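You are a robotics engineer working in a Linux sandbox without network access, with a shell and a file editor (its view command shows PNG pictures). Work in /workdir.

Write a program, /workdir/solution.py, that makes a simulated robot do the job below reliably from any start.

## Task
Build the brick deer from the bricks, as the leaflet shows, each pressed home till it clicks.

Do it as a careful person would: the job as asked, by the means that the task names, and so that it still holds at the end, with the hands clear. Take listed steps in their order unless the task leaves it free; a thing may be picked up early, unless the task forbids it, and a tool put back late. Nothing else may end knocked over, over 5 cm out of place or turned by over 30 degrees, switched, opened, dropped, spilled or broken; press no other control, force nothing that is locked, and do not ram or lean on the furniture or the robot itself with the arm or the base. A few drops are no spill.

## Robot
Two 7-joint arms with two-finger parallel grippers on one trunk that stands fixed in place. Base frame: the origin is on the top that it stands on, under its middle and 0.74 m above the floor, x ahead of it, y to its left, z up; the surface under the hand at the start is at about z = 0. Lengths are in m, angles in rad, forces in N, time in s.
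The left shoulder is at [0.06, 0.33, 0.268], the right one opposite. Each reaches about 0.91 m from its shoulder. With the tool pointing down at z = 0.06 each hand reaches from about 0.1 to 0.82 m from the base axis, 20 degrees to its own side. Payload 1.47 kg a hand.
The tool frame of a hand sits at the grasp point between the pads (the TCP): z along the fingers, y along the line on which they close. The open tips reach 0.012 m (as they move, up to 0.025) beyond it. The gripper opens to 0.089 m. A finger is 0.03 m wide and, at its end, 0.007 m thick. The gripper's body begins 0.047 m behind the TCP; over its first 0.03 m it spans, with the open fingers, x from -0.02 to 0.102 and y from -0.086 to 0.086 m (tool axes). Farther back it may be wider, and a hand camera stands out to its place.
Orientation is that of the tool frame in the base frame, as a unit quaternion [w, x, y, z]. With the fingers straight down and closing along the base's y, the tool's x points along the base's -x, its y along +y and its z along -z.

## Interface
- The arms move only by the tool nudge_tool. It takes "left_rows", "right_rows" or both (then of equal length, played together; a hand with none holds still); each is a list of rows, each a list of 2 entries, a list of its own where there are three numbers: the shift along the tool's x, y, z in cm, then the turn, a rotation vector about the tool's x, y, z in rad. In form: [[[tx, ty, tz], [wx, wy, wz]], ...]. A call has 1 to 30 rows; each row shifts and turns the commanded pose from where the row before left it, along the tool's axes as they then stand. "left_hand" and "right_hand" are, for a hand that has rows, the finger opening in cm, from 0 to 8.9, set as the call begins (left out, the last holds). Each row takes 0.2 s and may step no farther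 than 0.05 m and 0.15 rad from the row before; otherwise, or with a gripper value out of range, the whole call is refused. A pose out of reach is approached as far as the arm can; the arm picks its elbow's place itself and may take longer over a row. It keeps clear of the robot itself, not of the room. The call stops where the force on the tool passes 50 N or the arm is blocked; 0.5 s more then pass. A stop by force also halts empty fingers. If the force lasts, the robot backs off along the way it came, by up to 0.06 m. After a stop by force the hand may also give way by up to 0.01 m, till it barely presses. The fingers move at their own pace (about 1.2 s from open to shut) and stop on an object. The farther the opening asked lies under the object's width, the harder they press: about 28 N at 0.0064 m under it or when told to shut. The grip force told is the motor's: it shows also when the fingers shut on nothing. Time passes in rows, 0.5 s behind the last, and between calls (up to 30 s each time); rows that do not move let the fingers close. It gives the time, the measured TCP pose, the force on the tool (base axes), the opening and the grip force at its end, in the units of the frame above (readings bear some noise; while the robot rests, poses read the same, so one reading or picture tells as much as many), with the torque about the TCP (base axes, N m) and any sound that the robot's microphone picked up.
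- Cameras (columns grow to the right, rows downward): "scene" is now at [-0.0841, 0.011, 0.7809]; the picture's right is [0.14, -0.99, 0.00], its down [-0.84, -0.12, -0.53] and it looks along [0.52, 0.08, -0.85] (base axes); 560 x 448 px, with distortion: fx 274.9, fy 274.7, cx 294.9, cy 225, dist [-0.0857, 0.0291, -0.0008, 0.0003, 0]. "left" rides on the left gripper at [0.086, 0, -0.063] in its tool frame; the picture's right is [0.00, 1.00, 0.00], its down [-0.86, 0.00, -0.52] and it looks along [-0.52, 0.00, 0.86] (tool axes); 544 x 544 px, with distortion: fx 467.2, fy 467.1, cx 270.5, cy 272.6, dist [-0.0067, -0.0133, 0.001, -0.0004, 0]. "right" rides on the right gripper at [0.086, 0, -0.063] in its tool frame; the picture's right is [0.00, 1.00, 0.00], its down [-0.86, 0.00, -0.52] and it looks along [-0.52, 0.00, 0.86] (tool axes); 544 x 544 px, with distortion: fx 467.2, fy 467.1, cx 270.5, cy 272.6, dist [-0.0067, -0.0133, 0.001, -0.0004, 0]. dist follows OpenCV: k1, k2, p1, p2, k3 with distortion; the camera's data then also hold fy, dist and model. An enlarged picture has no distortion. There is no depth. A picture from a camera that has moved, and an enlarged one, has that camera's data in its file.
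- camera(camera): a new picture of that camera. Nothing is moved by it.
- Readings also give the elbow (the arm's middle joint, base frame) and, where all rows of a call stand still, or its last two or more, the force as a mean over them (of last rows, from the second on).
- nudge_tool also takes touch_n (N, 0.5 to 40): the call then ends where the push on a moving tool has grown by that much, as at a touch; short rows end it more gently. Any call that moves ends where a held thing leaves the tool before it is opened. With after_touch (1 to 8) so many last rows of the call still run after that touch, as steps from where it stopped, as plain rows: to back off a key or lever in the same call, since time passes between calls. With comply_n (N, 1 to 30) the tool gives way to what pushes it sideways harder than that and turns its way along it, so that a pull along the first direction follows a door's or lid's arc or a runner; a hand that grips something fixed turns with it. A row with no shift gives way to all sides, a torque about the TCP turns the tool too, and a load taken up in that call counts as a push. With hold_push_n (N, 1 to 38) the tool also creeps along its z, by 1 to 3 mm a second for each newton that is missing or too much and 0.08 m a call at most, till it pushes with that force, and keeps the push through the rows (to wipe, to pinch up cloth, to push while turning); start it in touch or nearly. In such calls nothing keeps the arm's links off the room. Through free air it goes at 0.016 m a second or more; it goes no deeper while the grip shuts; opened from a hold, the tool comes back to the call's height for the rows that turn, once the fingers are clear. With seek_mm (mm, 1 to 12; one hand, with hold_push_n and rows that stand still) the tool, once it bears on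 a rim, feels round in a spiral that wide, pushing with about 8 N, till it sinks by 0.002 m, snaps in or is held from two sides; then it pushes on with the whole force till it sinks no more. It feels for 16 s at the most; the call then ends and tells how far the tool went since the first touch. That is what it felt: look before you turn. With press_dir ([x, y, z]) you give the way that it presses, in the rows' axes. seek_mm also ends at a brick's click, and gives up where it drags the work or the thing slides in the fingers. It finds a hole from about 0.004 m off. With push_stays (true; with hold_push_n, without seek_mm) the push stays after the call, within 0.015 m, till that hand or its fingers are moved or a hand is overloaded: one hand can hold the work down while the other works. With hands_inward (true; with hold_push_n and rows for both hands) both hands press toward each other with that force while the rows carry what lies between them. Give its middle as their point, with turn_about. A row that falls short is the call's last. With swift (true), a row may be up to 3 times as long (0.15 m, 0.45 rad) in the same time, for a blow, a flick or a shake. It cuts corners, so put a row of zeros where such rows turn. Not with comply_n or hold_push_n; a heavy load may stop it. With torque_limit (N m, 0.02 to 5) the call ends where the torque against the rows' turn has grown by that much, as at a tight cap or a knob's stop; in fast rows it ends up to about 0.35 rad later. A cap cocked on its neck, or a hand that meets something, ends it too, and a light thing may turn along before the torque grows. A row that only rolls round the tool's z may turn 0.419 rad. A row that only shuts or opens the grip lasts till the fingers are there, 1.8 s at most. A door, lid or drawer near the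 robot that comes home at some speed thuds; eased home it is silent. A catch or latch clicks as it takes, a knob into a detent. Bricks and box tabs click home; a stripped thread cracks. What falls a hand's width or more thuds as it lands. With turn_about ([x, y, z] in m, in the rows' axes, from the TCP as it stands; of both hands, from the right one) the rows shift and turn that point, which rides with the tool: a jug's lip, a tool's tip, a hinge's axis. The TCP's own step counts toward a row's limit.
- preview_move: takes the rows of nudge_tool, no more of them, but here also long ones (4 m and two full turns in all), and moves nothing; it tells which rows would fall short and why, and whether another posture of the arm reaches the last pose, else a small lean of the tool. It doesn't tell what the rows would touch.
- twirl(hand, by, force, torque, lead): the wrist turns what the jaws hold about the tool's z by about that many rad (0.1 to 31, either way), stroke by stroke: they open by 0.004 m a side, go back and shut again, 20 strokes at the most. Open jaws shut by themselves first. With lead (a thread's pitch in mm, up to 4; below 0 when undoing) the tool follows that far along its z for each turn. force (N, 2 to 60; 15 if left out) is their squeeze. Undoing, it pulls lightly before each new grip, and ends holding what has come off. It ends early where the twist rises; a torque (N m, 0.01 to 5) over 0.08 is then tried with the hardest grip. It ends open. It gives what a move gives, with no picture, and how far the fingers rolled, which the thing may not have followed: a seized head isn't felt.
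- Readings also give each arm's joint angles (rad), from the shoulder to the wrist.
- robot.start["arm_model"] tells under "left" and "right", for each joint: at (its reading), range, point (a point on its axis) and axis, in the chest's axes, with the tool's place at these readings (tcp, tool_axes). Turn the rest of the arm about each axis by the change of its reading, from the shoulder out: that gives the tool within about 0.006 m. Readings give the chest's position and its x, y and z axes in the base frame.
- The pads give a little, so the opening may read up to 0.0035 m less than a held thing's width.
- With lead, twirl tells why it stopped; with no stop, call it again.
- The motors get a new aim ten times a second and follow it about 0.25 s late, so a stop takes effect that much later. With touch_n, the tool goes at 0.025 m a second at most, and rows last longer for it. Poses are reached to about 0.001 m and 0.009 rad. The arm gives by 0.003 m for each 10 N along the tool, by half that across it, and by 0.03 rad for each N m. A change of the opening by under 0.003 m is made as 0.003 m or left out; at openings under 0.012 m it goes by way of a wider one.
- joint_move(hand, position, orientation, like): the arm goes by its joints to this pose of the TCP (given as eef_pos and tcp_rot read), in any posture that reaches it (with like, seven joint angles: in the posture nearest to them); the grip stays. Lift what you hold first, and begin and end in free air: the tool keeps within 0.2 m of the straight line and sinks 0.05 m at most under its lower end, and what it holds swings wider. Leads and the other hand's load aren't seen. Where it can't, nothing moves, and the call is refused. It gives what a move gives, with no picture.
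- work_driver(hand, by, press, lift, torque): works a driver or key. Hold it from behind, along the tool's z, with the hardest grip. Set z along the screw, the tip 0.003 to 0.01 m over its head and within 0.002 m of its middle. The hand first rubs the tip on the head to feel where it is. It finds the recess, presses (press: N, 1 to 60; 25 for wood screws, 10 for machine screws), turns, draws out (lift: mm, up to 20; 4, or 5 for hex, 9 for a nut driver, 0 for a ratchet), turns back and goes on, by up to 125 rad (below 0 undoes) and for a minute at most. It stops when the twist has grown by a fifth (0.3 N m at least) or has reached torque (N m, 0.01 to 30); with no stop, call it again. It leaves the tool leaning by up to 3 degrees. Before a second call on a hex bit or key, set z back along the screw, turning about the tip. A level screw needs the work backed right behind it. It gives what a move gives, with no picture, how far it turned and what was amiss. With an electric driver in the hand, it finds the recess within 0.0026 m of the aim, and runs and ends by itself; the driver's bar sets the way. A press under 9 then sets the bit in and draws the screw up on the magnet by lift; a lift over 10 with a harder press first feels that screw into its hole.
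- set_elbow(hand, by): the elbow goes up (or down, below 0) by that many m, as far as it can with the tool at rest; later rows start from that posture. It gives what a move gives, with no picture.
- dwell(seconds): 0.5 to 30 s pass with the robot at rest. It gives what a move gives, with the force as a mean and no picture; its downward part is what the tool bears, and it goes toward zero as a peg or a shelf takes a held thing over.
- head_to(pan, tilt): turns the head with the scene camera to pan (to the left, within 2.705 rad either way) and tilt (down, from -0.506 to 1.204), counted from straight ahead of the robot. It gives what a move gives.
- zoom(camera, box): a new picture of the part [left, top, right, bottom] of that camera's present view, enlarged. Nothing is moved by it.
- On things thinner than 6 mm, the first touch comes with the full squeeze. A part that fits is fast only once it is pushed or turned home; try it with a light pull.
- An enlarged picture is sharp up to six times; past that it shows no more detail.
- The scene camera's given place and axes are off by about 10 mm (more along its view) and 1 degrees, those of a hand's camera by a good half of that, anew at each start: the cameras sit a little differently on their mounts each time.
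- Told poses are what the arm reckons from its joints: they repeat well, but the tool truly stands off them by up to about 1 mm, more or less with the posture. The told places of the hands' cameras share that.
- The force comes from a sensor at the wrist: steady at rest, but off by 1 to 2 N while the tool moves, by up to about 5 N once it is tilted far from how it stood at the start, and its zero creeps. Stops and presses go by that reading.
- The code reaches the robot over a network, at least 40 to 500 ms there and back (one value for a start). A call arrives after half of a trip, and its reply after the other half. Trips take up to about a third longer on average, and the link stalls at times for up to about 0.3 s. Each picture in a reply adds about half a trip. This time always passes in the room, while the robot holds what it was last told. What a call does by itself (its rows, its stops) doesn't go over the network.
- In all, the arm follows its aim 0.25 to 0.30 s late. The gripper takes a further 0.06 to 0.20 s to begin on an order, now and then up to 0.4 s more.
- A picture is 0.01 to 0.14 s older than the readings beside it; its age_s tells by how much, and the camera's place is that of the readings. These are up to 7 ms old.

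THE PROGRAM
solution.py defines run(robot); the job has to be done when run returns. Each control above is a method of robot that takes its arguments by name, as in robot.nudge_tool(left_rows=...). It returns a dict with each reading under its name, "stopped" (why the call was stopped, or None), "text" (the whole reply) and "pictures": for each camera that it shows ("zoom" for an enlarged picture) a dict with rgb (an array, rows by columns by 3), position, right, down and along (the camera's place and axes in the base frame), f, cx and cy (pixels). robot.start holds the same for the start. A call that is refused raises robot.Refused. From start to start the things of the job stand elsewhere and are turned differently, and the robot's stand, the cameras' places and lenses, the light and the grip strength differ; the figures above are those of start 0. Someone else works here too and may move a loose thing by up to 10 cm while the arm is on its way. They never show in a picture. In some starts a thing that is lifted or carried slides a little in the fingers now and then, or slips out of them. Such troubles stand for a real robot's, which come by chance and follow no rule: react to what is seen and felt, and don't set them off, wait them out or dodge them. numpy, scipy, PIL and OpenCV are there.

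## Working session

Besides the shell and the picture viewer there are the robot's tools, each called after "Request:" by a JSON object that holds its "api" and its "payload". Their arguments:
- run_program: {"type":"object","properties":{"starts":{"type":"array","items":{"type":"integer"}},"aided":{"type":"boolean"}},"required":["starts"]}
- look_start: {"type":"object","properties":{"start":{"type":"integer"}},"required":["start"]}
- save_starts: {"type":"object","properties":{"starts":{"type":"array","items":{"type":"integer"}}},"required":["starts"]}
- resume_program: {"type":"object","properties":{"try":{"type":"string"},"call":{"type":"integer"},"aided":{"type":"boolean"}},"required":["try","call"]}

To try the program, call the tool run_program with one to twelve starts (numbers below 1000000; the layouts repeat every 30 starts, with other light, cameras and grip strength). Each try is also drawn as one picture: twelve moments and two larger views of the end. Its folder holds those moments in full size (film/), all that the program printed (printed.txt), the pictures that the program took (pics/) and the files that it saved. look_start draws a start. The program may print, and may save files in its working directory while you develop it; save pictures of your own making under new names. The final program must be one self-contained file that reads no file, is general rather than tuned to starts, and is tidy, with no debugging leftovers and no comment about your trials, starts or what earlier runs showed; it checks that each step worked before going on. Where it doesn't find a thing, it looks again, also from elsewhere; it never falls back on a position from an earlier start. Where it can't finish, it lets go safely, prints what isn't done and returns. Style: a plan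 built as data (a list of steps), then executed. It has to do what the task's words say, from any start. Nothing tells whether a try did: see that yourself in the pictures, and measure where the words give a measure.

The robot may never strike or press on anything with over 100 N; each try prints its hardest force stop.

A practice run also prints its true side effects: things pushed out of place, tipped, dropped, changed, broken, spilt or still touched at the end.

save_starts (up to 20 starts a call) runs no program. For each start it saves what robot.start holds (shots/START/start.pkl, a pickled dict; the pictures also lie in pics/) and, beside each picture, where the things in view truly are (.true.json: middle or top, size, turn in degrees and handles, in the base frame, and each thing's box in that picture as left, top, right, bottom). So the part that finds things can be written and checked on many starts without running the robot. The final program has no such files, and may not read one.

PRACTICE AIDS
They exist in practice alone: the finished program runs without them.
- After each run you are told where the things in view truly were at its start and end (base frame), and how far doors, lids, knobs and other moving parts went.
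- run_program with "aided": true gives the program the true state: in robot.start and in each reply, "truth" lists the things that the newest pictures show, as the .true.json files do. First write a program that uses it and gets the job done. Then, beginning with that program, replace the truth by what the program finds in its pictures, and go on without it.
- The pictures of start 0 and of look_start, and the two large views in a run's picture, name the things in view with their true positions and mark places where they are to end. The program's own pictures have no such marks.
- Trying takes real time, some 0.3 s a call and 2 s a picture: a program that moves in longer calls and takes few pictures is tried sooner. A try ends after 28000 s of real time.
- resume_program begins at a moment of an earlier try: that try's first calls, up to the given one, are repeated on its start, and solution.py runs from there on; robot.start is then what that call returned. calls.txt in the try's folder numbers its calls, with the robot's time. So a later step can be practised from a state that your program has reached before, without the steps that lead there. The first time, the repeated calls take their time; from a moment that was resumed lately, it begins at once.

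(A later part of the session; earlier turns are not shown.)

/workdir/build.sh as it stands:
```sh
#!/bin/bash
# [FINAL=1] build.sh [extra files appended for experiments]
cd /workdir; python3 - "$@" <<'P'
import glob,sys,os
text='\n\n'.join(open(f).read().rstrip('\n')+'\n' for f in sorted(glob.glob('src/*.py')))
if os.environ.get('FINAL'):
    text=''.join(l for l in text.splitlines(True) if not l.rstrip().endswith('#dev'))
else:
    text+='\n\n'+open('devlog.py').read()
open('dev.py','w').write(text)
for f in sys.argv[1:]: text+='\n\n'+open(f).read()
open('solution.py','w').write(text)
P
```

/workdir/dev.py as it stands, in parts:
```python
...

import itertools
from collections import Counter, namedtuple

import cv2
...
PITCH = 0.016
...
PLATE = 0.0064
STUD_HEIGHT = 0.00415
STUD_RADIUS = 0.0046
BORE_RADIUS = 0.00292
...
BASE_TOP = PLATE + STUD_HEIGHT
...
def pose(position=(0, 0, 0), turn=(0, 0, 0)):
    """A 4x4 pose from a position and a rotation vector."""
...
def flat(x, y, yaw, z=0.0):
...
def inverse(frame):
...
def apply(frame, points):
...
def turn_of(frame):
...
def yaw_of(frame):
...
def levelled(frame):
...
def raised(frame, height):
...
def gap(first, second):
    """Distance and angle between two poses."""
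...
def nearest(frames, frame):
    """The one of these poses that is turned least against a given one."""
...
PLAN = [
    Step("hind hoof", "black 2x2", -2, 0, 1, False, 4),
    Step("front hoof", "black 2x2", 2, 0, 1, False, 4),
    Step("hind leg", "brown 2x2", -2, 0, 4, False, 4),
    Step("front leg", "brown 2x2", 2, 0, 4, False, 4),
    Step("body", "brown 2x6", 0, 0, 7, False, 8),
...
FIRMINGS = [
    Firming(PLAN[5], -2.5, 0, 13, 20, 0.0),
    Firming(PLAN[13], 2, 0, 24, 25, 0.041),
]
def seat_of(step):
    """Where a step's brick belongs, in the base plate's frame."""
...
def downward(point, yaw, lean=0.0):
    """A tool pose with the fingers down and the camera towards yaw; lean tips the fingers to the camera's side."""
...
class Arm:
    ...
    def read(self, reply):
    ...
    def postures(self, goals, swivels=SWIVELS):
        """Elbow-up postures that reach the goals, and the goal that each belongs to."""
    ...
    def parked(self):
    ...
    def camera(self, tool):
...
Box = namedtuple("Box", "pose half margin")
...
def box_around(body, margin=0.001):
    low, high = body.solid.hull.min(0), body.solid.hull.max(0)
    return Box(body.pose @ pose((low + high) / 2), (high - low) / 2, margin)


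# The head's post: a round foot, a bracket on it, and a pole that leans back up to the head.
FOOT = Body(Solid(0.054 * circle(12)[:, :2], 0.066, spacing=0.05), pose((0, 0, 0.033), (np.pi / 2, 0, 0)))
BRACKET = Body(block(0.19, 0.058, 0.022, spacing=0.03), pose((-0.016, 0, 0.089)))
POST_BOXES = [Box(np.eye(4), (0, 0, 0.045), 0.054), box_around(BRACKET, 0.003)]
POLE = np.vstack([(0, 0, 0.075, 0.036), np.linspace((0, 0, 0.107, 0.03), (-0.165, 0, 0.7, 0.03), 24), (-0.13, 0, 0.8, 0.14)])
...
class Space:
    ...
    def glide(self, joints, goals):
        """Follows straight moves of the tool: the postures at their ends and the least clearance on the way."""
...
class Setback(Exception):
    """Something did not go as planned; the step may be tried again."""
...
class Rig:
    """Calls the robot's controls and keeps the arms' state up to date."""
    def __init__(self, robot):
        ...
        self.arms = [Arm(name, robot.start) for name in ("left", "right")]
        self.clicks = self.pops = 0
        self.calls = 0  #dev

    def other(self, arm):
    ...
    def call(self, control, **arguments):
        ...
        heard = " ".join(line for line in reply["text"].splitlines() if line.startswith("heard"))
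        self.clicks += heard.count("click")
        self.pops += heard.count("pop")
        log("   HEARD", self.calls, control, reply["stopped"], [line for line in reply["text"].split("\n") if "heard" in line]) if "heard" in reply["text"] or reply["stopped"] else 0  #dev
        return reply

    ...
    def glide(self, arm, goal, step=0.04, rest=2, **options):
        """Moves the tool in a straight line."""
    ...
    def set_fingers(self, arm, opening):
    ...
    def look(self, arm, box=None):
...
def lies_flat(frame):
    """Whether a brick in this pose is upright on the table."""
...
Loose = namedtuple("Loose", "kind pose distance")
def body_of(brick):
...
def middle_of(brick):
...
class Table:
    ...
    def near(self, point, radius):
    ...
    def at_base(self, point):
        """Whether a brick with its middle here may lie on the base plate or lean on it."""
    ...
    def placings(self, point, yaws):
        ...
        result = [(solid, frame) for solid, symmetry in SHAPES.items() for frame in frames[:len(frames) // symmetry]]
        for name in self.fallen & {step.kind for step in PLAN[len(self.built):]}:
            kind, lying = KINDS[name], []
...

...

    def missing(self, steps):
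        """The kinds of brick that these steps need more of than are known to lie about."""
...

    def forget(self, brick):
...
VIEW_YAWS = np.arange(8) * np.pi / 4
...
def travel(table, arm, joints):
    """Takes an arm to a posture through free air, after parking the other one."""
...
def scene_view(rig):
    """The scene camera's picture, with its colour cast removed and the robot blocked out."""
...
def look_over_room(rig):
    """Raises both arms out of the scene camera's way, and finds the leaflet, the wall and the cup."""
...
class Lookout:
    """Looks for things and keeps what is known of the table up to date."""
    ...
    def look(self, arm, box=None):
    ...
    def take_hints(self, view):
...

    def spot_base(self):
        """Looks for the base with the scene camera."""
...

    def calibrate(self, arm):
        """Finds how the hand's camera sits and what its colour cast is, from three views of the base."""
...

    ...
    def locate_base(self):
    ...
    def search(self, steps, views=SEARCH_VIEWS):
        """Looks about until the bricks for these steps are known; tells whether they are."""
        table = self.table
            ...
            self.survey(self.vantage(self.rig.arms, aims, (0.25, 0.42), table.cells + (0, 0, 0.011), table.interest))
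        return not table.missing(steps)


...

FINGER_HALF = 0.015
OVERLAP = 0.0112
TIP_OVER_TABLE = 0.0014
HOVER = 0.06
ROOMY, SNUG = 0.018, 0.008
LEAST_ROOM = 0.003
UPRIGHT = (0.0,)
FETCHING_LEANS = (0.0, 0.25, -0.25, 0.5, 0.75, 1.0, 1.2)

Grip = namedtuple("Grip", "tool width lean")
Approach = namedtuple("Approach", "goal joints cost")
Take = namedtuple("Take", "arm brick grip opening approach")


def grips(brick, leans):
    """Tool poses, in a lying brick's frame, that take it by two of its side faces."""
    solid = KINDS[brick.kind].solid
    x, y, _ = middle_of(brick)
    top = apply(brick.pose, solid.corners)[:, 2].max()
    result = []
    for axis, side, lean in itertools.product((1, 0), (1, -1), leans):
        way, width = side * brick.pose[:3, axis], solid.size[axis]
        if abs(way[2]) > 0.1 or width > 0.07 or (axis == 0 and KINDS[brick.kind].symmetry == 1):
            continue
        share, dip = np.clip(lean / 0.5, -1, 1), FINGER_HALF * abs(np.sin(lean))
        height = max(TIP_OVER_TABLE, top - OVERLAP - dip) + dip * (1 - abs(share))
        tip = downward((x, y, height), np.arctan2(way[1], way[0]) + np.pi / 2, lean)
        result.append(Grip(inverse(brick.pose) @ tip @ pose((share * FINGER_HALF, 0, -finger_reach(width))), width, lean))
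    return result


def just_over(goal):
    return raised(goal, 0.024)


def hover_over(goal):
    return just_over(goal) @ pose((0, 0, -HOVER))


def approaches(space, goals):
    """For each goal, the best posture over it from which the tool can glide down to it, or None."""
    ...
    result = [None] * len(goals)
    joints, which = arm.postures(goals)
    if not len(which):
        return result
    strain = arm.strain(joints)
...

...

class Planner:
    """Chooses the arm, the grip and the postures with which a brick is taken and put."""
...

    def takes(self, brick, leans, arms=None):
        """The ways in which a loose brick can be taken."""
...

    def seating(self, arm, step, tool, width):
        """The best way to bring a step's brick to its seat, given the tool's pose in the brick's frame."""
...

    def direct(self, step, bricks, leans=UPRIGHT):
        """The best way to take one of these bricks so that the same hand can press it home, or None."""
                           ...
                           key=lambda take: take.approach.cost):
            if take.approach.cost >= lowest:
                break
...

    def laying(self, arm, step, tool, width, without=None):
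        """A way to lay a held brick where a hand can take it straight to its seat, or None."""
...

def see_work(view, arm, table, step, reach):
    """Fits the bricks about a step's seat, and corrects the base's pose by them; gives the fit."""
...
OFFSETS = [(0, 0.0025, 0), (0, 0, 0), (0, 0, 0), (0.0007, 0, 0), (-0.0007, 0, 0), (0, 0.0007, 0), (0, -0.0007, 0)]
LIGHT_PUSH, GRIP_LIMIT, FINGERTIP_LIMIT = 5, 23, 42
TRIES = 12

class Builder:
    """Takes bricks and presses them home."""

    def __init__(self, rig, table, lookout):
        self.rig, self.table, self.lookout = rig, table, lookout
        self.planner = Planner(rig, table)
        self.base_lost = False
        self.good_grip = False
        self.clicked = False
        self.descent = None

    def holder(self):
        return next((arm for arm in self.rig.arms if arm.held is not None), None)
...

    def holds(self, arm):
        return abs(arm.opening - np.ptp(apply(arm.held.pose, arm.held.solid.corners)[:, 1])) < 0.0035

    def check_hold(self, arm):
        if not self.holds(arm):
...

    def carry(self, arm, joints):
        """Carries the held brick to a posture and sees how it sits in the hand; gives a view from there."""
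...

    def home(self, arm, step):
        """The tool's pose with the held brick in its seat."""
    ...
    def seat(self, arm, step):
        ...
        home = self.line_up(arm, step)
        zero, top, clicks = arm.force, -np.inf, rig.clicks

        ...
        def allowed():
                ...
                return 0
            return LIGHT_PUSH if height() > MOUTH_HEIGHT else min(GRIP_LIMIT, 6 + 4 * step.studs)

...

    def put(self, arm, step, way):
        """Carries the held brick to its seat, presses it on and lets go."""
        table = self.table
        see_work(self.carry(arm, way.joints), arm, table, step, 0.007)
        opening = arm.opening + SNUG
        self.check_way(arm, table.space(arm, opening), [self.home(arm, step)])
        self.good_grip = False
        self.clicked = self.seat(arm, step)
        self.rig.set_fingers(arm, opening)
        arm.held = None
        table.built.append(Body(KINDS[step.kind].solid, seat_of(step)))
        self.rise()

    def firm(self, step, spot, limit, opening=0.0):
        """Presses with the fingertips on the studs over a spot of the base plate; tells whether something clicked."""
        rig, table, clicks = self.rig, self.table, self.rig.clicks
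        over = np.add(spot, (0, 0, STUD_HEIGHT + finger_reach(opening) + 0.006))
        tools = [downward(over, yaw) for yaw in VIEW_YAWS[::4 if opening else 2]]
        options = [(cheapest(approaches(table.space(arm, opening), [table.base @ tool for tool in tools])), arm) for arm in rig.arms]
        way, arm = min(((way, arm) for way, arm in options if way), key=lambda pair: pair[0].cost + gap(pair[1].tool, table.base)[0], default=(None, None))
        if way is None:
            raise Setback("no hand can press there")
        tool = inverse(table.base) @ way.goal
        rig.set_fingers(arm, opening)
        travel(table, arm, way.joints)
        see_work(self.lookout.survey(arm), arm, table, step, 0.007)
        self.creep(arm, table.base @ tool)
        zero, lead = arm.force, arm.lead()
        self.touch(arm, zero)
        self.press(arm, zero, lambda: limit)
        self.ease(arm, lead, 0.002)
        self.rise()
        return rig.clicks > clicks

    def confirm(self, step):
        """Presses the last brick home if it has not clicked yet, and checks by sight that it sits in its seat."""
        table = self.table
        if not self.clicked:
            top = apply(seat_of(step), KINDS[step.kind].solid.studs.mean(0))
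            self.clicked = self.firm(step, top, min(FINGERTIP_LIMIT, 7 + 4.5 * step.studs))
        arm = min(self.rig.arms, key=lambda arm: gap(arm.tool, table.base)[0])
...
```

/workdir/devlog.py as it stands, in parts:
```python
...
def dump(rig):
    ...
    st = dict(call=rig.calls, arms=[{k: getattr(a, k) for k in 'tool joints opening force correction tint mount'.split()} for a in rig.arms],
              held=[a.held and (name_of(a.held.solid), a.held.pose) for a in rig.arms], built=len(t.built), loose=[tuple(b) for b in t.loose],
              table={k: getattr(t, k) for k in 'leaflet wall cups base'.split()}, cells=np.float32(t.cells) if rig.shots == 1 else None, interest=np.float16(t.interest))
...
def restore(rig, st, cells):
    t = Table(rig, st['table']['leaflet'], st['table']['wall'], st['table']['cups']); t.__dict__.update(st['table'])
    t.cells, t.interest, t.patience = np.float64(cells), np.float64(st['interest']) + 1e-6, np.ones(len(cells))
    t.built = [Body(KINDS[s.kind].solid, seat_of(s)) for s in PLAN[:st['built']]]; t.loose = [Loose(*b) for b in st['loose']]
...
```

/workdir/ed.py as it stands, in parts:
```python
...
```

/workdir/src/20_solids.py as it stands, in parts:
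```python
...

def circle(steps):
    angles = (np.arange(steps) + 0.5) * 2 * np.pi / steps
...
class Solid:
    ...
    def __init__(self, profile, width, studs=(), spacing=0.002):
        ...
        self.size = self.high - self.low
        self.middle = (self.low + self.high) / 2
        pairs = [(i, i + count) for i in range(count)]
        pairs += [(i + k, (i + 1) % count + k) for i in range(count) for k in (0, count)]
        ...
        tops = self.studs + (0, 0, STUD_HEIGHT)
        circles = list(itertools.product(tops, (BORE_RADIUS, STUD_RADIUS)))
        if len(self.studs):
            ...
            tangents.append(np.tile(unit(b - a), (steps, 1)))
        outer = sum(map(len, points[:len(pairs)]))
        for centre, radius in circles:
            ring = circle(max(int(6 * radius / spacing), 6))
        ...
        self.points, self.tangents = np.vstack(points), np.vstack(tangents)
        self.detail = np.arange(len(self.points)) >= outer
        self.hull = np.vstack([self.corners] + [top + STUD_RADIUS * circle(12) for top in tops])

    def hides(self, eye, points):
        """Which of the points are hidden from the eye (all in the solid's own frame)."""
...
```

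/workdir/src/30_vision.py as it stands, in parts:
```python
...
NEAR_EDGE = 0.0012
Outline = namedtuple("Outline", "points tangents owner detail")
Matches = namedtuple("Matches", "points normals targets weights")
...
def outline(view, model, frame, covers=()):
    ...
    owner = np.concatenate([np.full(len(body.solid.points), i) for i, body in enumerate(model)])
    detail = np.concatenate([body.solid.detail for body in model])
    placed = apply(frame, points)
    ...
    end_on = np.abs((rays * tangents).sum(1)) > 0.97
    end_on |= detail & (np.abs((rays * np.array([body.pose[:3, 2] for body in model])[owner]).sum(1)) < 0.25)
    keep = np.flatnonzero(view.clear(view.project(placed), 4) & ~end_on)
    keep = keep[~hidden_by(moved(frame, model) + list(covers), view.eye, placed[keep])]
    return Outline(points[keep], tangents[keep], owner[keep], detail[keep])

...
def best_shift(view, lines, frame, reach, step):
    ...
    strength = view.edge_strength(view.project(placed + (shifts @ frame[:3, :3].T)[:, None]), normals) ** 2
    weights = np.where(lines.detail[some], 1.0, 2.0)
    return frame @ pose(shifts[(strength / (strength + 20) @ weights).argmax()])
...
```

View /tmp/a.png

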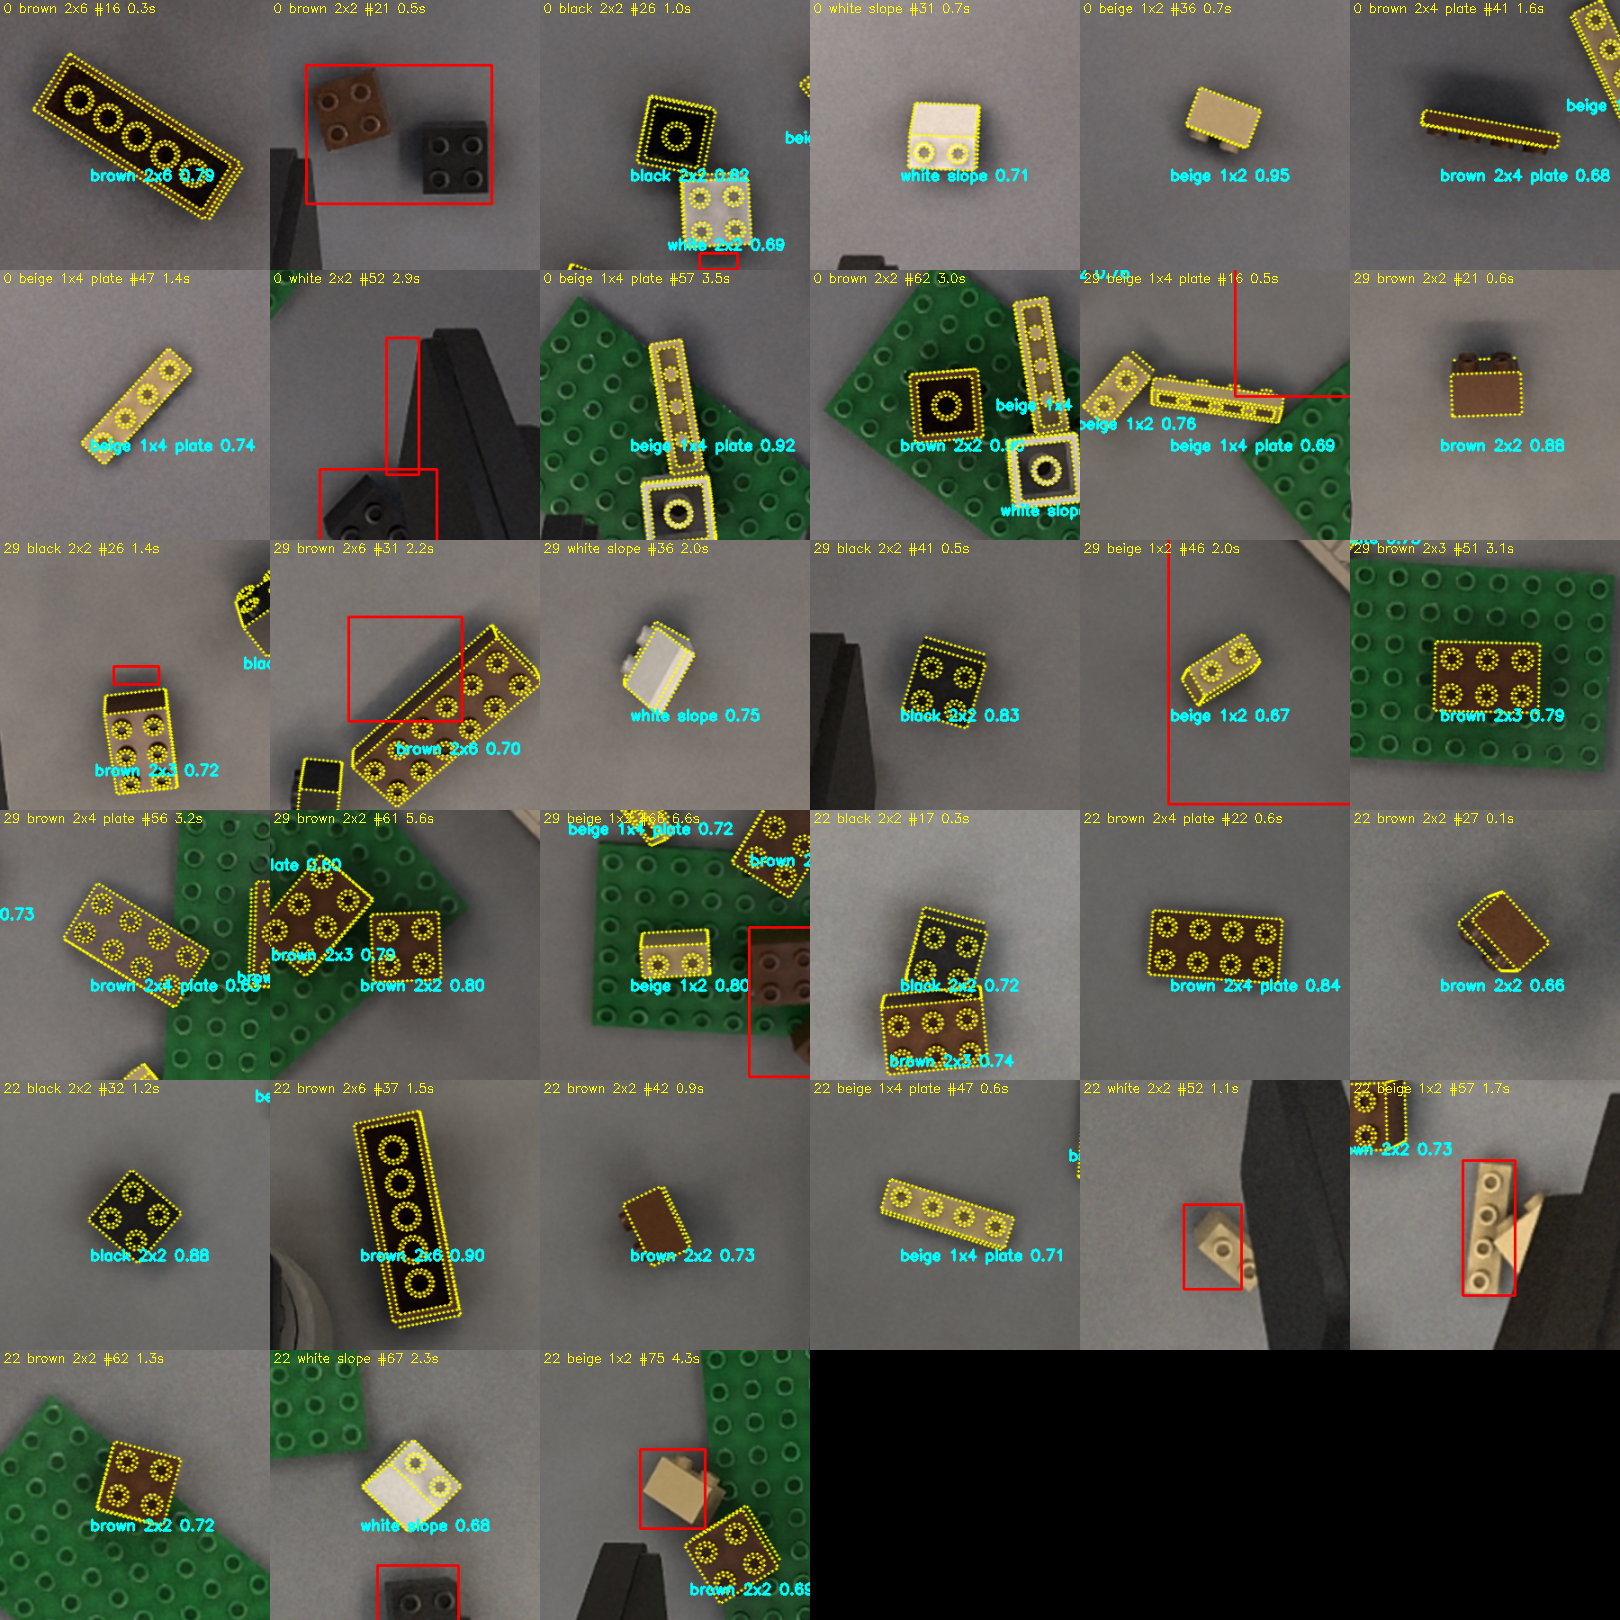

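```bash
cd /workdir && python3 - <<'E'
from ed import *
sub('20','''circles = list(itertools.product(tops, (BORE_RADIUS, STUD_RADIUS)))''','''circles = [(top, radius) for radius in (STUD_RADIUS, BORE_RADIUS) for top in tops]''')
sub('20','''        outer = sum(map(len, points[:len(pairs)]))
''','')
sub('20','''        self.detail = np.arange(len(self.points)) >= outer
''','''        ranks = np.full(len(points), INNER)
        ranks[:len(pairs)], ranks[len(lines):len(lines) + len(tops)] = OUTER, STUD_RIM
        self.ranks = np.repeat(ranks, list(map(len, points)))
''')
sub('20','''        self.middle = (self.low + self.high) / 2
''','')
sub('20','''STUD_RADIUS * circle(12) for top in tops])
''','''STUD_RADIUS * circle(12) for top in tops])
        self.middle = (self.hull.min(0) + self.hull.max(0)) / 2
''')
sub('20','def circle(steps):','OUTER, STUD_RIM, INNER = range(3)\n\n\ndef circle(steps):')
sub('30','"points tangents owner detail"','"points tangents owner ranks"')
sub('30','detail = np.concatenate([body.solid.detail for','ranks = np.concatenate([body.solid.ranks for')
sub('30','''    end_on |= detail & (np.abs((rays * np.array([body.pose[:3, 2] for body in model])[owner]).sum(1)) < 0.25)
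''','''    tops = np.array([body.pose[:3, 2] for body in model])[owner]
    end_on |= (ranks == INNER) & (np.abs((rays * tops).sum(1)) < 0.25)
''')
sub('30','detail[keep])','ranks[keep])')
sub('30','np.where(lines.detail[some], 1.0, 2.0)','np.where(lines.ranks[some] == OUTER, 2.0, 1.0)')
between('40','    low, high = body.solid.hull.min(0)','\n\n\n# The head','    return Box(body.pose @ pose(body.solid.middle), np.ptp(body.solid.hull, axis=0) / 2, margin)')
sub('10','import itertools\n','import itertools\nimport re\n')
sub('45','        self.clicks = self.pops = 0\n','        self.sounds = Counter()\n')
sub('45','''        self.clicks += heard.count("click")
        self.pops += heard.count("pop")
''','''        self.sounds.update(re.findall("click|pop", heard))
''')
sub('60','''    def missing(self, steps):''','''    def steps_for(self, kind):
        """The steps that are still to be done with this kind of brick."""
        return [step for step in PLAN[len(self.built):] if step.kind == kind]

    def missing(self, steps):''')
sub('60','self.fallen & {step.kind for step in PLAN[len(self.built):]}','filter(self.steps_for, sorted(self.fallen))')
between('70','FINGER_HALF','def just_over','''FINGER_HALF = 0.015
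PRESSING_DEPTH, FULL_DEPTH = 0.0112, 0.045
TIP_OVER_TABLE = 0.0014
HOVER = 0.06
ROOMY, SNUG = 0.018, 0.008
LEAST_ROOM = 0.003
LEANS = (-0.55, -0.4, -0.25, 0.0, 0.25, 0.5, 0.75, 1.0, 1.15, 1.25)

# tool: its pose in the brick's frame; face: the one that the brick is to be laid on, or None if it is to be pressed.
Grip = namedtuple("Grip", "tool width face cost")
Approach = namedtuple("Approach", "goal joints cost")
Take = namedtuple("Take", "arm brick grip opening approach")


def laying_lean(tool, face):
    """The lean of a tool, given in a brick's frame, that turns a face down as far as it can; and what is left over."""
    x, _, z = face @ tool[:3, :3]
    wanted = np.arctan2(-x, z)
    lean = np.clip(wanted, LEANS[0], LEANS[-1])
    return lean, abs(wanted - lean)


def finger_place(solid, tool, axis, floors, depth, offsets):
    """Where, from a tool's pose in the middle of a brick, the fingertips cover most of two opposite faces, and how much.

    floors: for each pose of the brick that counts, the tool's lean and the table's depth under the brick's middle.
    """
    back = inverse(tool)
    tips = np.full(len(offsets), apply(back, solid.corners)[:, 2].min() + depth)
    for lean, below in floors:
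        room = below - TIP_OVER_TABLE + offsets * np.sin(lean) - FINGER_HALF * abs(np.sin(lean))
        tips = np.minimum(tips, room / np.cos(lean))
    x, _, z = apply(back, solid.points).T
    covered = np.maximum(tips[:, None] - z, 0) * (np.abs(x - offsets[:, None]) < FINGER_HALF)
    along = solid.points[:, axis]
    cover = np.minimum(covered @ (along < along.min() + 0.0003), covered @ (along > along.max() - 0.0003))
    best = np.argmax(cover * (1 - 12 * np.abs(offsets)))
    return pose((offsets[best], 0, tips[best])), cover[best]


def grips(brick, face, floor):
    """The grips on a loose brick with which it can be laid on a face; with no face, those to press it home with."""
    solid, middle = KINDS[brick.kind].solid, middle_of(brick)
    result = []
    for axis, side, lean in itertools.product(range(3), (1, -1), LEANS if face else [0.0]):
        way, width = side * brick.pose[:3, axis], np.ptp(solid.hull[:, axis])
        if abs(way[2]) > 0.35 or width > 0.07 or (face or BOTTOM)[axis]:
            continue
        tool = inverse(brick.pose) @ downward(middle, np.arctan2(way[1], way[0]) + np.pi / 2, lean)
        later, left_over = laying_lean(tool, face or BOTTOM)
        falls_upright = 0.7 * np.arctan(solid.size[axis == 0 and 1 or 0] / solid.size[2] / 1.2)
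        if left_over > (falls_upright if face == BOTTOM else 0.05):
            continue
        lowest = (apply(inverse(tool), solid.hull) @ (-np.sin(later), 0, np.cos(later))).max()
        depth, offsets = (FULL_DEPTH, np.linspace(-0.04, 0.04, 21)) if face else (PRESSING_DEPTH, np.zeros(1))
        tips, cover = finger_place(solid, tool, axis, [(lean, middle[2] - floor), (later, lowest)], depth, offsets)
        if cover > 0.002:
            cost = (abs(lean) + abs(later)) / 2 + 2 * left_over + (0.015 / cover if face else 0)
            result.append(Grip(tool @ tips @ pose((0, 0, -finger_reach(width))), width, face, cost))
    return result


def width_of(held):
    return np.ptp(apply(held.pose, held.solid.hull)[:, 1])


''')
sub('70','solid.size[axis == 0 and 1 or 0]','solid.size[abs(1 - axis)]')
between('70','    def takes(self','    def seating','''    def takes(self, bricks, faces):
        """The ways in which one of these loose bricks can be taken, the best first."""
        table, result = self.table, []
        for brick, arm in itertools.product(bricks, self.rig.arms):
            floors = [0.0]
            if table.at_base(middle_of(brick)) and not lies_flat(brick.pose):
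                floors.append(max(apply(brick.pose, body_of(brick).solid.hull)[:, 2].min(), BASE_TOP) + 0.001)
            options = [grip for face in faces(brick) for floor in floors for grip in grips(brick, face, floor)]
            for width in {grip.width for grip in options}:
                left = [grip for grip in options if grip.width == width]
                for spare, extra in ((ROOMY, 0.0), (SNUG, 1.0)):
                    space = table.space(arm, width + spare, without=brick)
                    found = approaches(space, [brick.pose @ grip.tool for grip in left])
                    result += [Take(arm, brick, grip, width + spare, way._replace(cost=way.cost + extra + grip.cost))
                               for grip, way in zip(left, found) if way]
                    left = [grip for grip, way in zip(left, found) if not way]
        return sorted(result, key=lambda take: take.approach.cost)

''')
between('70','    def direct(self','            if take.approach.cost >= lowest','''    def direct(self, step, bricks):
        """The best way to take one of these bricks so that the same hand can press it home, or None."""
        best, lowest = None, np.inf
        for take in self.takes(bricks, to_press):
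''')
sub('70','class Planner:','''def to_press(brick):
    return [None] if lies_flat(brick.pose) else []


def lying_face(brick):
    kind = KINDS[brick.kind]
    return min((BOTTOM,) + kind.halfway + kind.rests, key=lambda face: brick.pose[2, :3] @ face)


def to_right(brick):
    return [BOTTOM]


def to_turn_halfway(brick):
    halfway = KINDS[brick.kind].halfway
    return [] if lying_face(brick) in halfway + (BOTTOM,) else halfway


def to_shift(brick):
    return [] if lying_face(brick) == BOTTOM else [lying_face(brick)]


class Planner:''')
sub('70','''the best first."""''','''the best first; faces(brick) tells what for."""''')
between('70','    def laying(self',None,'''    def layings(self, arm, kind, held, face, without=None):
        """The ways to lay a held brick on a face, each with the brick as it will then lie."""
        space = self.table.space(arm, width_of(held) + ROOMY, held, without=without)
        lean = laying_lean(inverse(held.pose), face)[0]
        over = pose(-apply(held.pose, held.solid.middle)) @ held.pose
        for spot in self.spots(without):
            places = [grounded(held.solid, downward(spot, yaw, lean) @ over) for yaw in VIEW_YAWS]
            ways = approaches(space, [place @ inverse(held.pose) for place in places])
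            for way in sorted(filter(None, ways), key=lambda way: way.cost)[:3]:
                yield way, Loose(kind, resting(held.solid, way.goal @ held.pose, face), 0.25)

    def helpful(self, layings):
        """The first of these layings after which the brick can be taken on towards its seat, or None."""
        for way, brick in layings:
            if lies_flat(brick.pose):
                if self.direct(self.table.steps_for(brick.kind)[0], [brick]):
                    return way, brick
            elif self.takes([brick], to_right) or self.takes([brick], to_turn_halfway):
                return way, brick
        return None

    def relay(self, bricks):
        """A way to take one of these bricks so that it can be laid down better, or None."""
        for faces in (to_right, to_turn_halfway, to_shift):
            for take in self.takes(bricks, faces)[:6]:
                held = Body(KINDS[take.brick.kind].solid, inverse(take.grip.tool))
                if self.helpful(self.layings(take.arm, take.brick.kind, held, take.grip.face, take.brick)):
                    return take
        return None

    def choose(self, step):
        """What to take next for a step: a brick for its seat, one to lay down better, or one that is in the way."""
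        table = self.table
        bricks = [brick for brick in table.loose if brick.kind == step.kind]
        bricks = [brick for brick in bricks if table.at_base(middle_of(brick)) and not lies_flat(brick.pose)] or bricks
        beside = [other for other in table.loose if table.steps_for(other.kind)
                  and any(0 < np.linalg.norm(middle_of(other) - middle_of(brick)) < 0.09 for brick in bricks)]
        take = self.direct(step, bricks) or self.relay(bricks) or self.relay(beside)
        if take is None:
            raise Setback(f"no hand can reach a {step.kind}")
        return take
''')
sub('70','''    joints, which = arm.postures(goals)
    if not len(which):
        return result''','''    joints, which = arm.postures(goals)
    if not len(which):
        return result''')
# builder
sub('80','LIGHT_PUSH, GRIP_LIMIT, FINGERTIP_LIMIT = 5, 23, 42\nTRIES = 12','LIGHT_PUSH, GRIP_LIMIT, FINGERTIP_LIMIT = 5, 23, 42\nTRIES = 16')
between('80','        self.base_lost = False\n        self.good_grip','    def holder','''        self.base_lost = False
        self.kind = self.face = self.descent = None
        self.clicked = False
        self.doubts = 0

''')
sub('80','''    """Takes bricks and presses them home."""''','''    """Takes bricks and presses them home.

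    kind: that of the brick in the hand; face: the one to lay it on, or None while the grip is good for pressing.
    """''')
between('80','    def holds(self','    def check_hold','''    def holds(self, arm):
        return abs(arm.opening - width_of(arm.held)) < 0.006

''')
between('80','    def carry(self','    def home(','''    def close_in(self, take):
        """Brings the open hand down round a loose brick, looking at it on the way; gives the tool's goal."""
        table, arm, planned = self.table, take.arm, take.brick
        self.lookout.survey(arm)
        brick = next((brick for brick in table.loose if level_move(planned, brick) is not None), None)
        if brick is None:
            raise Setback(f"the {planned.kind} is not where it was")
        goal = level_move(planned, brick) @ take.approach.goal
        self.check_way(arm, table.space(arm, take.opening, without=brick), [just_over(goal), goal])
        self.creep(arm, just_over(goal))
        view = self.lookout.look(arm, CLOSE_UP if take.grip.face is None else None)
        seen = self.lookout.recheck(view, brick, self.lookout.bare_top(view))
        move = seen and level_move(planned, seen)
        table.forget(brick)
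        table.interest[table.near(middle_of(brick), 0.13)] += 0.1
        table.interest[table.near(middle_of(brick), 0.13 if move is None else 0.03)] += 0.5
        if move is None:
            raise Setback(f"the {planned.kind} is not where it was")
        log("  moved by", p6(inverse(goal) @ move @ take.approach.goal)[[0, 1, 5]], "from survey", p6(inverse(planned.pose) @ move @ planned.pose)[[0, 1, 5]])  #dev
        goal = move @ take.approach.goal
        if gap(arm.tool, just_over(goal))[0] > 0.002:
            self.creep(arm, just_over(goal))
        self.creep(arm, goal)
        return goal

    def take(self, take):
        """Grips a loose brick and lifts it."""
        rig, table, arm = self.rig, self.table, take.arm
        log(" take", take.brick.kind, arm.name, p6(take.brick.pose), lying_face(take.brick), "to", take.grip.face, "lean", laying_lean(take.approach.goal, BOTTOM)[0].round(2), round(take.grip.width, 3), round(take.approach.cost, 2))  #dev
        rig.set_fingers(arm, take.opening)
        travel(table, arm, take.approach.joints)
        goal = self.close_in(take)
        rig.set_fingers(arm, 0.0)
        off = inverse(goal) @ arm.tool
        actual = take.grip.tool @ pose(off[:3, 3] * (1, 0, 1), turn_of(off) * (0, 1, 0))
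        log("  gripped", arm.opening, p6(off), arm.force)  #dev
        self.kind, self.face = take.brick.kind, take.grip.face
        arm.held = Body(KINDS[self.kind].solid, inverse(actual))
        self.check_hold(arm)
        self.rise()
        self.check_hold(arm)
        table.interest[table.near(middle_of(take.brick), 0.03)] *= 0.1

''')
sub('80','def see_work(','''def level_move(planned, seen):
    """The move over the table that takes a brick from where it was expected to where it is seen.

    None if what is seen is something else, or lies on another face.
    """
    if seen.kind != planned.kind or np.linalg.norm(middle_of(seen) - middle_of(planned)) > 0.012:
        return None
    change = nearest(alike(seen.kind, seen.pose), planned.pose) @ inverse(planned.pose)
    turn = flat(0, 0, yaw_of(change))
    if gap(turn, change)[1] > 0.15 or abs(yaw_of(change)) > 0.5 or abs((middle_of(seen) - middle_of(planned))[2]) > 0.004:
        return None
    return pose((middle_of(seen) - apply(turn, middle_of(planned))) * (1, 1, 0)) @ turn


def see_work(''')
sub('80','rig.clicks','rig.sounds["click"]',0)
sub('80','min(GRIP_LIMIT, 6 + 4 * step.studs)','min(GRIP_LIMIT, 1 + 4.5 * step.studs)')
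between('80','    def put(self',None,'''    def put(self, arm, step, way):
        """Carries the held brick to its seat, presses it on and lets go."""
        table = self.table
        travel(table, arm, way.joints)
        self.check_hold(arm)
        self.face = BOTTOM
        arm.held = see_held(self.rig.look(arm, CLOSE_UP), arm, True)
        self.face = None
        see_work(self.lookout.survey(arm), arm, table, step, 0.007)
        opening = arm.opening + SNUG
        self.check_way(arm, table.space(arm, opening), [self.home(arm, step)])
        self.face = BOTTOM
        self.clicked = self.seat(arm, step)
        self.rig.set_fingers(arm, opening)
        arm.held = None
        table.built.append(Body(KINDS[step.kind].solid, seat_of(step)))
        self.rise()

    def firm(self, step, spot, limit, opening=0.0):
        """Presses with the fingertips on the studs over a spot of the base plate; gives what was heard."""
        rig, table, before = self.rig, self.table, self.rig.sounds.copy()
        over = np.add(spot, (0, 0, STUD_HEIGHT + finger_reach(opening) + 0.006))
        goals = [table.base @ downward(over, yaw) for yaw in VIEW_YAWS[::4 if opening else 2]]
        options = [(way.cost + gap(arm.tool, table.base)[0], arm, way) for arm in rig.arms
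                   for way in approaches(table.space(arm, opening), goals) if way]
        if not options:
            raise Setback(f"no hand can press on the {step.name}")
        _, arm, way = min(options, key=lambda option: option[0])
        tool = inverse(table.base) @ way.goal
        rig.set_fingers(arm, opening)
        travel(table, arm, way.joints)
        see_work(self.lookout.survey(arm), arm, table, step, 0.007)
        self.creep(arm, table.base @ tool)
        zero, lead = arm.force, arm.lead()
        self.touch(arm, zero)
        self.press(arm, zero, lambda: limit)
        self.ease(arm, lead, 0.002)
        self.rise()
        return rig.sounds - before

    def mislay(self, kind, point):
        """Notes that a brick has got away about here; over a seat, it may be left standing on the studs."""
        table = self.table
        table.fallen.add(kind)
        table.interest[table.near(point, 0.08)] += 1
        table.interest[table.near(point, 0.2)] += 0.5
        seat = raised(table.base @ seat_of(PLAN[len(table.built)]), STUD_HEIGHT)
        if np.linalg.norm(point - seat[:3, 3]) < 0.02:
            table.loose.append(Loose(kind, seat, 0.25))

    def confirm(self, step):
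        """Presses the last brick home if it has not clicked yet, and checks by sight that it sits in its seat."""
        table = self.table
        if not self.clicked:
            top = apply(seat_of(step), KINDS[step.kind].solid.studs.mean(0))
            self.clicked = self.firm(step, top, min(FINGERTIP_LIMIT, 6 * step.studs))["click"] > 0
            self.doubts += not self.clicked
        arm = min(self.rig.arms, key=lambda arm: gap(arm.tool, table.base)[0])
        for least in (0.45, 0.45, 0.33 if self.clicked else 0.45):
            found = see_work(self.lookout.survey(arm), arm, table, step, 0.005)
            table.base = levelled(table.base)
            own = found.agrees[found.outline.owner == found.outline.owner.max()]
            log("  confirm", len(own), own.mean().round(2))  #dev
            if own.mean() > least:
                return True
            arm = self.lookout.face_base(self.rig.arms, [arm.tool])
        self.mislay(step.kind, (table.base @ table.built.pop().pose)[:3, 3])
        raise Setback("the brick is not in its seat")

    def lay_down(self, arm):
        """Sets the held brick down on the table, if it can be done where it can then be taken with a better grip."""
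        rig, table = self.rig, self.table
        load = arm, self.kind, arm.held, self.face or BOTTOM
        laying = self.planner.helpful(self.planner.layings(*load)) or next(self.planner.layings(*load), None)
        if laying is None:
            raise Setback(f"there is no place to lay the {self.kind}")
        way, brick = laying
        log(" lay", p6(brick.pose), self.face, laying_lean(way.goal, BOTTOM)[0].round(2))  #dev
        travel(table, arm, way.joints)
        self.check_hold(arm)
        self.lookout.survey(arm)
        self.check_way(arm, table.space(arm, arm.opening + ROOMY, arm.held), [just_over(way.goal), raised(way.goal, 0.003)])
        self.creep(arm, just_over(way.goal))
        rig.glide(arm, raised(way.goal, -0.001), step=0.002, touch_n=2)
        self.check_hold(arm)
        log("  laid", p6(inverse(way.goal) @ arm.tool), arm.force)  #dev
        rig.set_fingers(arm, arm.opening + ROOMY)
        arm.held = None
        table.loose.append(brick)
        self.rise()

    def recover(self):
        """Notes a lost brick, lifts the hands out of tight places, and finds the base again if it was lost."""
        rig, table = self.rig, self.table
        for arm in rig.arms:
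            if arm.held is not None and not self.holds(arm):
                log("  LOST at", p6(arm.tool), arm.opening)  #dev
                self.mislay(self.kind, (arm.tool @ arm.held.pose)[:3, 3])
                arm.held = None
                rig.set_fingers(arm, arm.opening + SNUG)
        if self.descent is not None:
            self.rise()
        if self.base_lost:
            self.lookout.locate_base()
            self.base_lost = False
        if table.base is not None:
            table.base = levelled(table.base)

    def advance(self, step):
        """Has one go at a step; a brick that is not gripped right for its seat is laid down to be taken anew."""
        table = self.table
        if self.holder() is None:
            self.lookout.search(table.steps_for(step.kind) if step.kind in table.fallen else [step])
            if table.missing([step]):
                table.fallen.add(step.kind)
                raise Setback(f"no {step.kind} is to be found")
            self.take(self.planner.choose(step))
        arm = self.holder()
        way = None if self.face else self.planner.seating(arm, step, inverse(arm.held.pose), arm.opening)
        if way is None:
            self.lay_down(arm)
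        else:
            self.put(arm, step, way)

    def build(self, step):
        """Takes a step of the plan further; tells whether it is done."""
        if len(self.table.built) == PLAN.index(step):
            self.advance(step)
        return len(self.table.built) > PLAN.index(step) and self.confirm(step)

    def secure(self, firming):
        """Presses on the finished deer if a joint is in doubt; tells whether all has stayed together."""
        if not self.doubts + self.rig.sounds["pop"]:
            return True
        spot = (firming.x * PITCH, firming.y * PITCH, firming.level * PLATE)
        return not self.firm(firming.step, spot, firming.force, firming.opening)["pop"]

    def leave(self):
        """Lays down what is still held and takes the hands away."""
        if self.holder() is not None:
            self.lay_down(self.holder())
        self.lookout.park()
        return True

    def persist(self, job):
        """Has goes at a job, recovering from setbacks, until it tells that it is done; tells whether it is."""
        setbacks = 0
        for _ in range(job.tries):
            log("STEP", job.name, "call", self.rig.calls)  #dev
            for arm in self.rig.arms:
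                arm.unrest = 0.4 * max(setbacks - 1, 0)
            try:
                self.recover()
                if job.action(*job.arguments) is not False:
                    return True
            except Setback as setback:
                log("SETBACK", setback)  #dev
                print(f"{job.name}: {setback}")
                self.base_lost |= isinstance(setback, BaseMoved)
                setbacks += 1
        return False


# ---------------------------------------------------------------- the whole job

Job = namedtuple("Job", "name tries action arguments")


def jobs_for(builder, first_view):
    lookout = builder.lookout
    return ([Job("finding the base plate", 3, lookout.spot_base, [first_view])]
            + [Job(f"calibrating the {arm.name} camera", 3, lookout.calibrate, [arm]) for arm in builder.rig.arms]
            + [Job("looking at the leaflet", 3, lookout.study_leaflet, [])]
            + [Job(step.name, TRIES, builder.build, [step]) for step in PLAN]
            + [Job(f"firming the {firming.step.name}", 3, builder.secure, [firming]) for firming in FIRMINGS])


def run(robot):
    rig = Rig(robot)
    try:
        table, view = look_over_room(rig)
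    except Setback as setback:
        print(f"Nothing is built: {setback}")
        return
    builder = Builder(rig, table, Lookout(rig, table))
    jobs = jobs_for(builder, view)
    while jobs and builder.persist(jobs[0]):
        jobs.pop(0)
    builder.base_lost = False
    leaving = Job("taking the hands away", 4, builder.leave, [])
    if not builder.persist(leaving):
        jobs.append(leaving)
    print("Not done: " + ", ".join(job.name for job in jobs) if jobs else "The deer is built.")
''')
sub('80','''        self.lookout.park()
        return True
''','''        self.lookout.park()
''')
sub('80','''until it tells that it is done; tells whether it is."""''','''until one ends without telling False; tells whether one did."""''')
between('65','    def spot_base(self','    def calibrate','''    def park(self):
        for arm in self.rig.arms:
            if np.abs(arm.joints - arm.parked()).max() > 0.4:
                travel(self.table, arm, arm.parked())

    def spot_base(self, view=None):
        """Looks for the base with the scene camera."""
        self.park()
        if self.take_hints(view or scene_view(self.rig)):
            return
        for pan in (0.0, -0.6, 0.6):
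            self.rig.call("head_to", pan=pan, tilt=1.0)
            if self.take_hints(scene_view(self.rig)):
                return
        raise Setback("the base plate is not to be seen")

''')
sub('65','''for these steps are known; tells whether they are."""''','''for these steps are known."""''')
sub('65','''        return not table.missing(steps)
''','')
s=open('devlog.py').read().replace("built=len(t.built),","built=len(t.built), fallen=set(t.fallen),").replace("    t.cells, t.interest,","    t.fallen = set(st.get('fallen', ()))\n    t.cells, t.interest,"); open('devlog.py','w').write(s)
E
./build.sh; cat > t9.py <<'E'
from t6 import *
rig,t,pl=world(0); t.loose=[]
for k in KINDS:
    if k in('brown 2x2','white 2x2'): continue
    K=KINDS[k]
    for face in K.halfway[::2]+K.rests:
        b=Loose(k,resting(K.solid,flat(0.35,0.25,0.4),face),.2); out=[]; t0=time.time()
        st=t.steps_for(k)[0]
        for i in range(4):
            t.loose=[b]
            try: tk=pl.choose(st)
            except Setback as e: out.append('FAIL'); break
            if tk.grip.face is None: out.append('ok'); break
            t.loose=[]; held=Body(K.solid,inverse(tk.grip.tool))
            way,b=pl.helpful(pl.layings(tk.arm,k,held,tk.grip.face))
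            out.append(f"{tk.grip.face} w{tk.grip.width*1000:.0f} {laying_lean(tk.approach.goal,BOTTOM)[0]:.2f}>{laying_lean(way.goal,BOTTOM)[0]:.2f} c{tk.grip.cost:.1f}")
        print(k,face,' | '.join(out),round(time.time()-t0,1),flush=True)
for k in KINDS:
    print(k,[p6(g.tool)[:3].tolist() for g in grips(Loose(k,np.eye(4),0),None,0.)][::2])
E
python3 t9.py
```

```text
black 2x2 (1, 0, 0) (0, 0, -1) w32 -0.40>1.17 c0.9 | ok 1.5
black 2x2 (0, 1, 0) (0, 0, -1) w32 -0.00>1.25 c1.3 | ok 1.5
black 2x2 (0, 0, 1) (-1, 0, 0) w32 -0.40>1.17 c0.8 | (0, 0, -1) w32 -0.40>1.17 c0.9 | ok 2.3
white slope (-1, 0, 0) (0, 0, -1) w32 -0.40>1.17 c0.9 | ok 0.7
white slope (0, 0, 1) (-1, 0, 0) w32 -0.40>1.17 c0.8 | (0, 0, -1) w32 -0.40>1.17 c0.9 | ok 1.2
white slope (0, 1, 0) (0, 0, -1) w32 -0.00>1.25 c1.3 | ok 0.6
white slope (0, -1, 0) (0, 0, -1) w32 -0.25>1.25 c1.2 | ok 0.6
white slope (0.711, 0, 0.703) (0, 0, -1) w32 -0.55>1.25 c2.1 | ok 0.5
brown 2x3 (1, 0, 0) (0, 0, -1) w32 -0.40>1.17 c0.8 | ok 1.1
brown 2x3 (0, 1, 0) (0, 0, -1) w48 -0.00>1.25 c1.3 | ok 1.1
brown 2x3 (0, 0, 1) (-1, 0, 0) w32 -0.40>1.17 c0.8 | (0, 0, -1) w32 -0.40>1.17 c0.8 | ok 2.0
brown 2x6 (1, 0, 0) (0, 0, -1) w32 -0.40>1.17 c0.8 | ok 0.6
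brown 2x6 (0, 0, 1) (-1, 0, 0) w32 -0.40>1.17 c0.8 | (0, 0, -1) w32 -0.40>1.17 c0.8 | ok 1.6
brown 2x6 (0, 1, 0) (-1, 0, 0) w23 -0.40>1.17 c0.8 | (0, 0, -1) w32 -0.40>1.17 c0.8 | ok 1.5
brown 2x4 plate (0, 1, 0) (0, 0, -1) w64 -0.00>1.25 c1.3 | ok 1.1
brown 2x4 plate (0, 0, 1) (0, -1, 0) w64 -0.40>1.17 c1.0 | (0, 0, -1) w64 -0.25>1.25 c1.0 | ok 1.7
beige 1x2 (1, 0, 0) (0, 0, -1) w16 -0.40>1.17 c0.9 | ok 1.2
beige 1x2 (0, 1, 0) (0, 0, -1) w32 -0.00>1.25 c1.4 | ok 1.1
beige 1x2 (0, 0, 1) (-1, 0, 0) w16 -0.40>1.17 c0.8 | (0, 0, -1) w16 -0.40>1.17 c0.9 | ok 2.0
beige 1x4 plate (0, 1, 0) (0, 0, -1) w64 -0.00>1.25 c1.5 | ok 1.2
beige 1x4 plate (0, 0, 1) (0, -1, 0) w64 1.25>-0.32 c1.3 | (0, 0, -1) w64 0.00>1.25 c1.5 | ok 1.5
beige 1x4 plate (0, 0.797, 0.605) (0, 0, -1) w64 -0.25>1.25 c2.5 | ok 1.1
black 2x2 [[-0.0, 0.0, 32.58], [-0.0, -0.0, 32.58]]
brown 2x2 [[-0.0, 0.0, 32.58], [-0.0, -0.0, 32.58]]
white 2x2 [[-0.0, 0.0, 32.58], [-0.0, -0.0, 32.58]]
white slope [[-0.0, -0.0, 32.58]]
brown 2x3 [[-0.0, 0.0, 30.99], [-0.0, -0.0, 32.58]]
brown 2x6 [[-0.0, -0.0, 32.58]]
brown 2x4 plate [[-0.0, 0.0, 21.47], [-0.0, -0.0, 25.98]]
beige 1x2 [[-0.0, 0.0, 32.58], [-0.0, -0.0, 32.99]]
beige 1x4 plate [[-0.0, 0.0, 21.47], [-0.0, -0.0, 26.39]]
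```

```bash
cd /workdir && python3 - <<'E'
from dv import *
pans={s:start(s)['head pan, tilt'][0] for s in (0,29,22,3)}
open('e_slip.py','w').write('''
DROP_PANS = %r
_take, _run = Builder.take, run
DONE = set()
def take(self, t):
    _take(self, t)
    table, rig, arm, n = self.table, self.rig, t.arm, len(self.table.built)
    if not DROPPING or n in DONE: return
    DONE.add(n); rng = DROPPING[0]
    place = middle_of(t.brick)
    if rng.random() < 0.3: place = apply(table.base, (rng.choice([-1, 1]) * rng.uniform(0.07, 0.1), rng.uniform(-0.05, 0.05), 0))
    lean = rng.choice([0.9, 1.2, 1.2, 1.4])
    for z in (0.09, 0.11, 0.14):
        joints, which = arm.postures([downward((place[0], place[1], z), yaw, lean) for yaw in VIEW_YAWS])
        joints = joints[table.space(arm, arm.opening, arm.held, TRAVEL_MARGIN).clearance(joints) > 0.015] if len(joints) else joints
        if len(joints):
            travel(table, arm, joints[np.argmin(arm.strain(joints) + 0.1 * arm.effort(arm.joints, joints))]); break
    rig.set_fingers(arm, arm.opening + 0.012); rig.set_fingers(arm, 0.0)
    log("DROP", t.brick.kind, place, lean, len(joints), "shot", rig.shots)
    raise Setback("test drop")
Builder.take = take
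DROPPING = []
def run(robot):
    pan = robot.start["head pan, tilt"][0]
    if pan in DROP_PANS: DROPPING.append(np.random.default_rng(int(abs(pan) * 1000)))
    _run(robot)
''' % list(pans.values()))
print(pans,[start(s)['head pan, tilt'][0] for s in (8,10,13,17)])
E
./build.sh e_slip.py; python3 -m pyflakes solution.py 2>&1 | head
```

```text
{0: 0.143, 29: -0.108, 22: 0.286, 3: -0.005} [0.248, 0.18, 0.037, 0.03]
python3.13: No module named pyflakes
```

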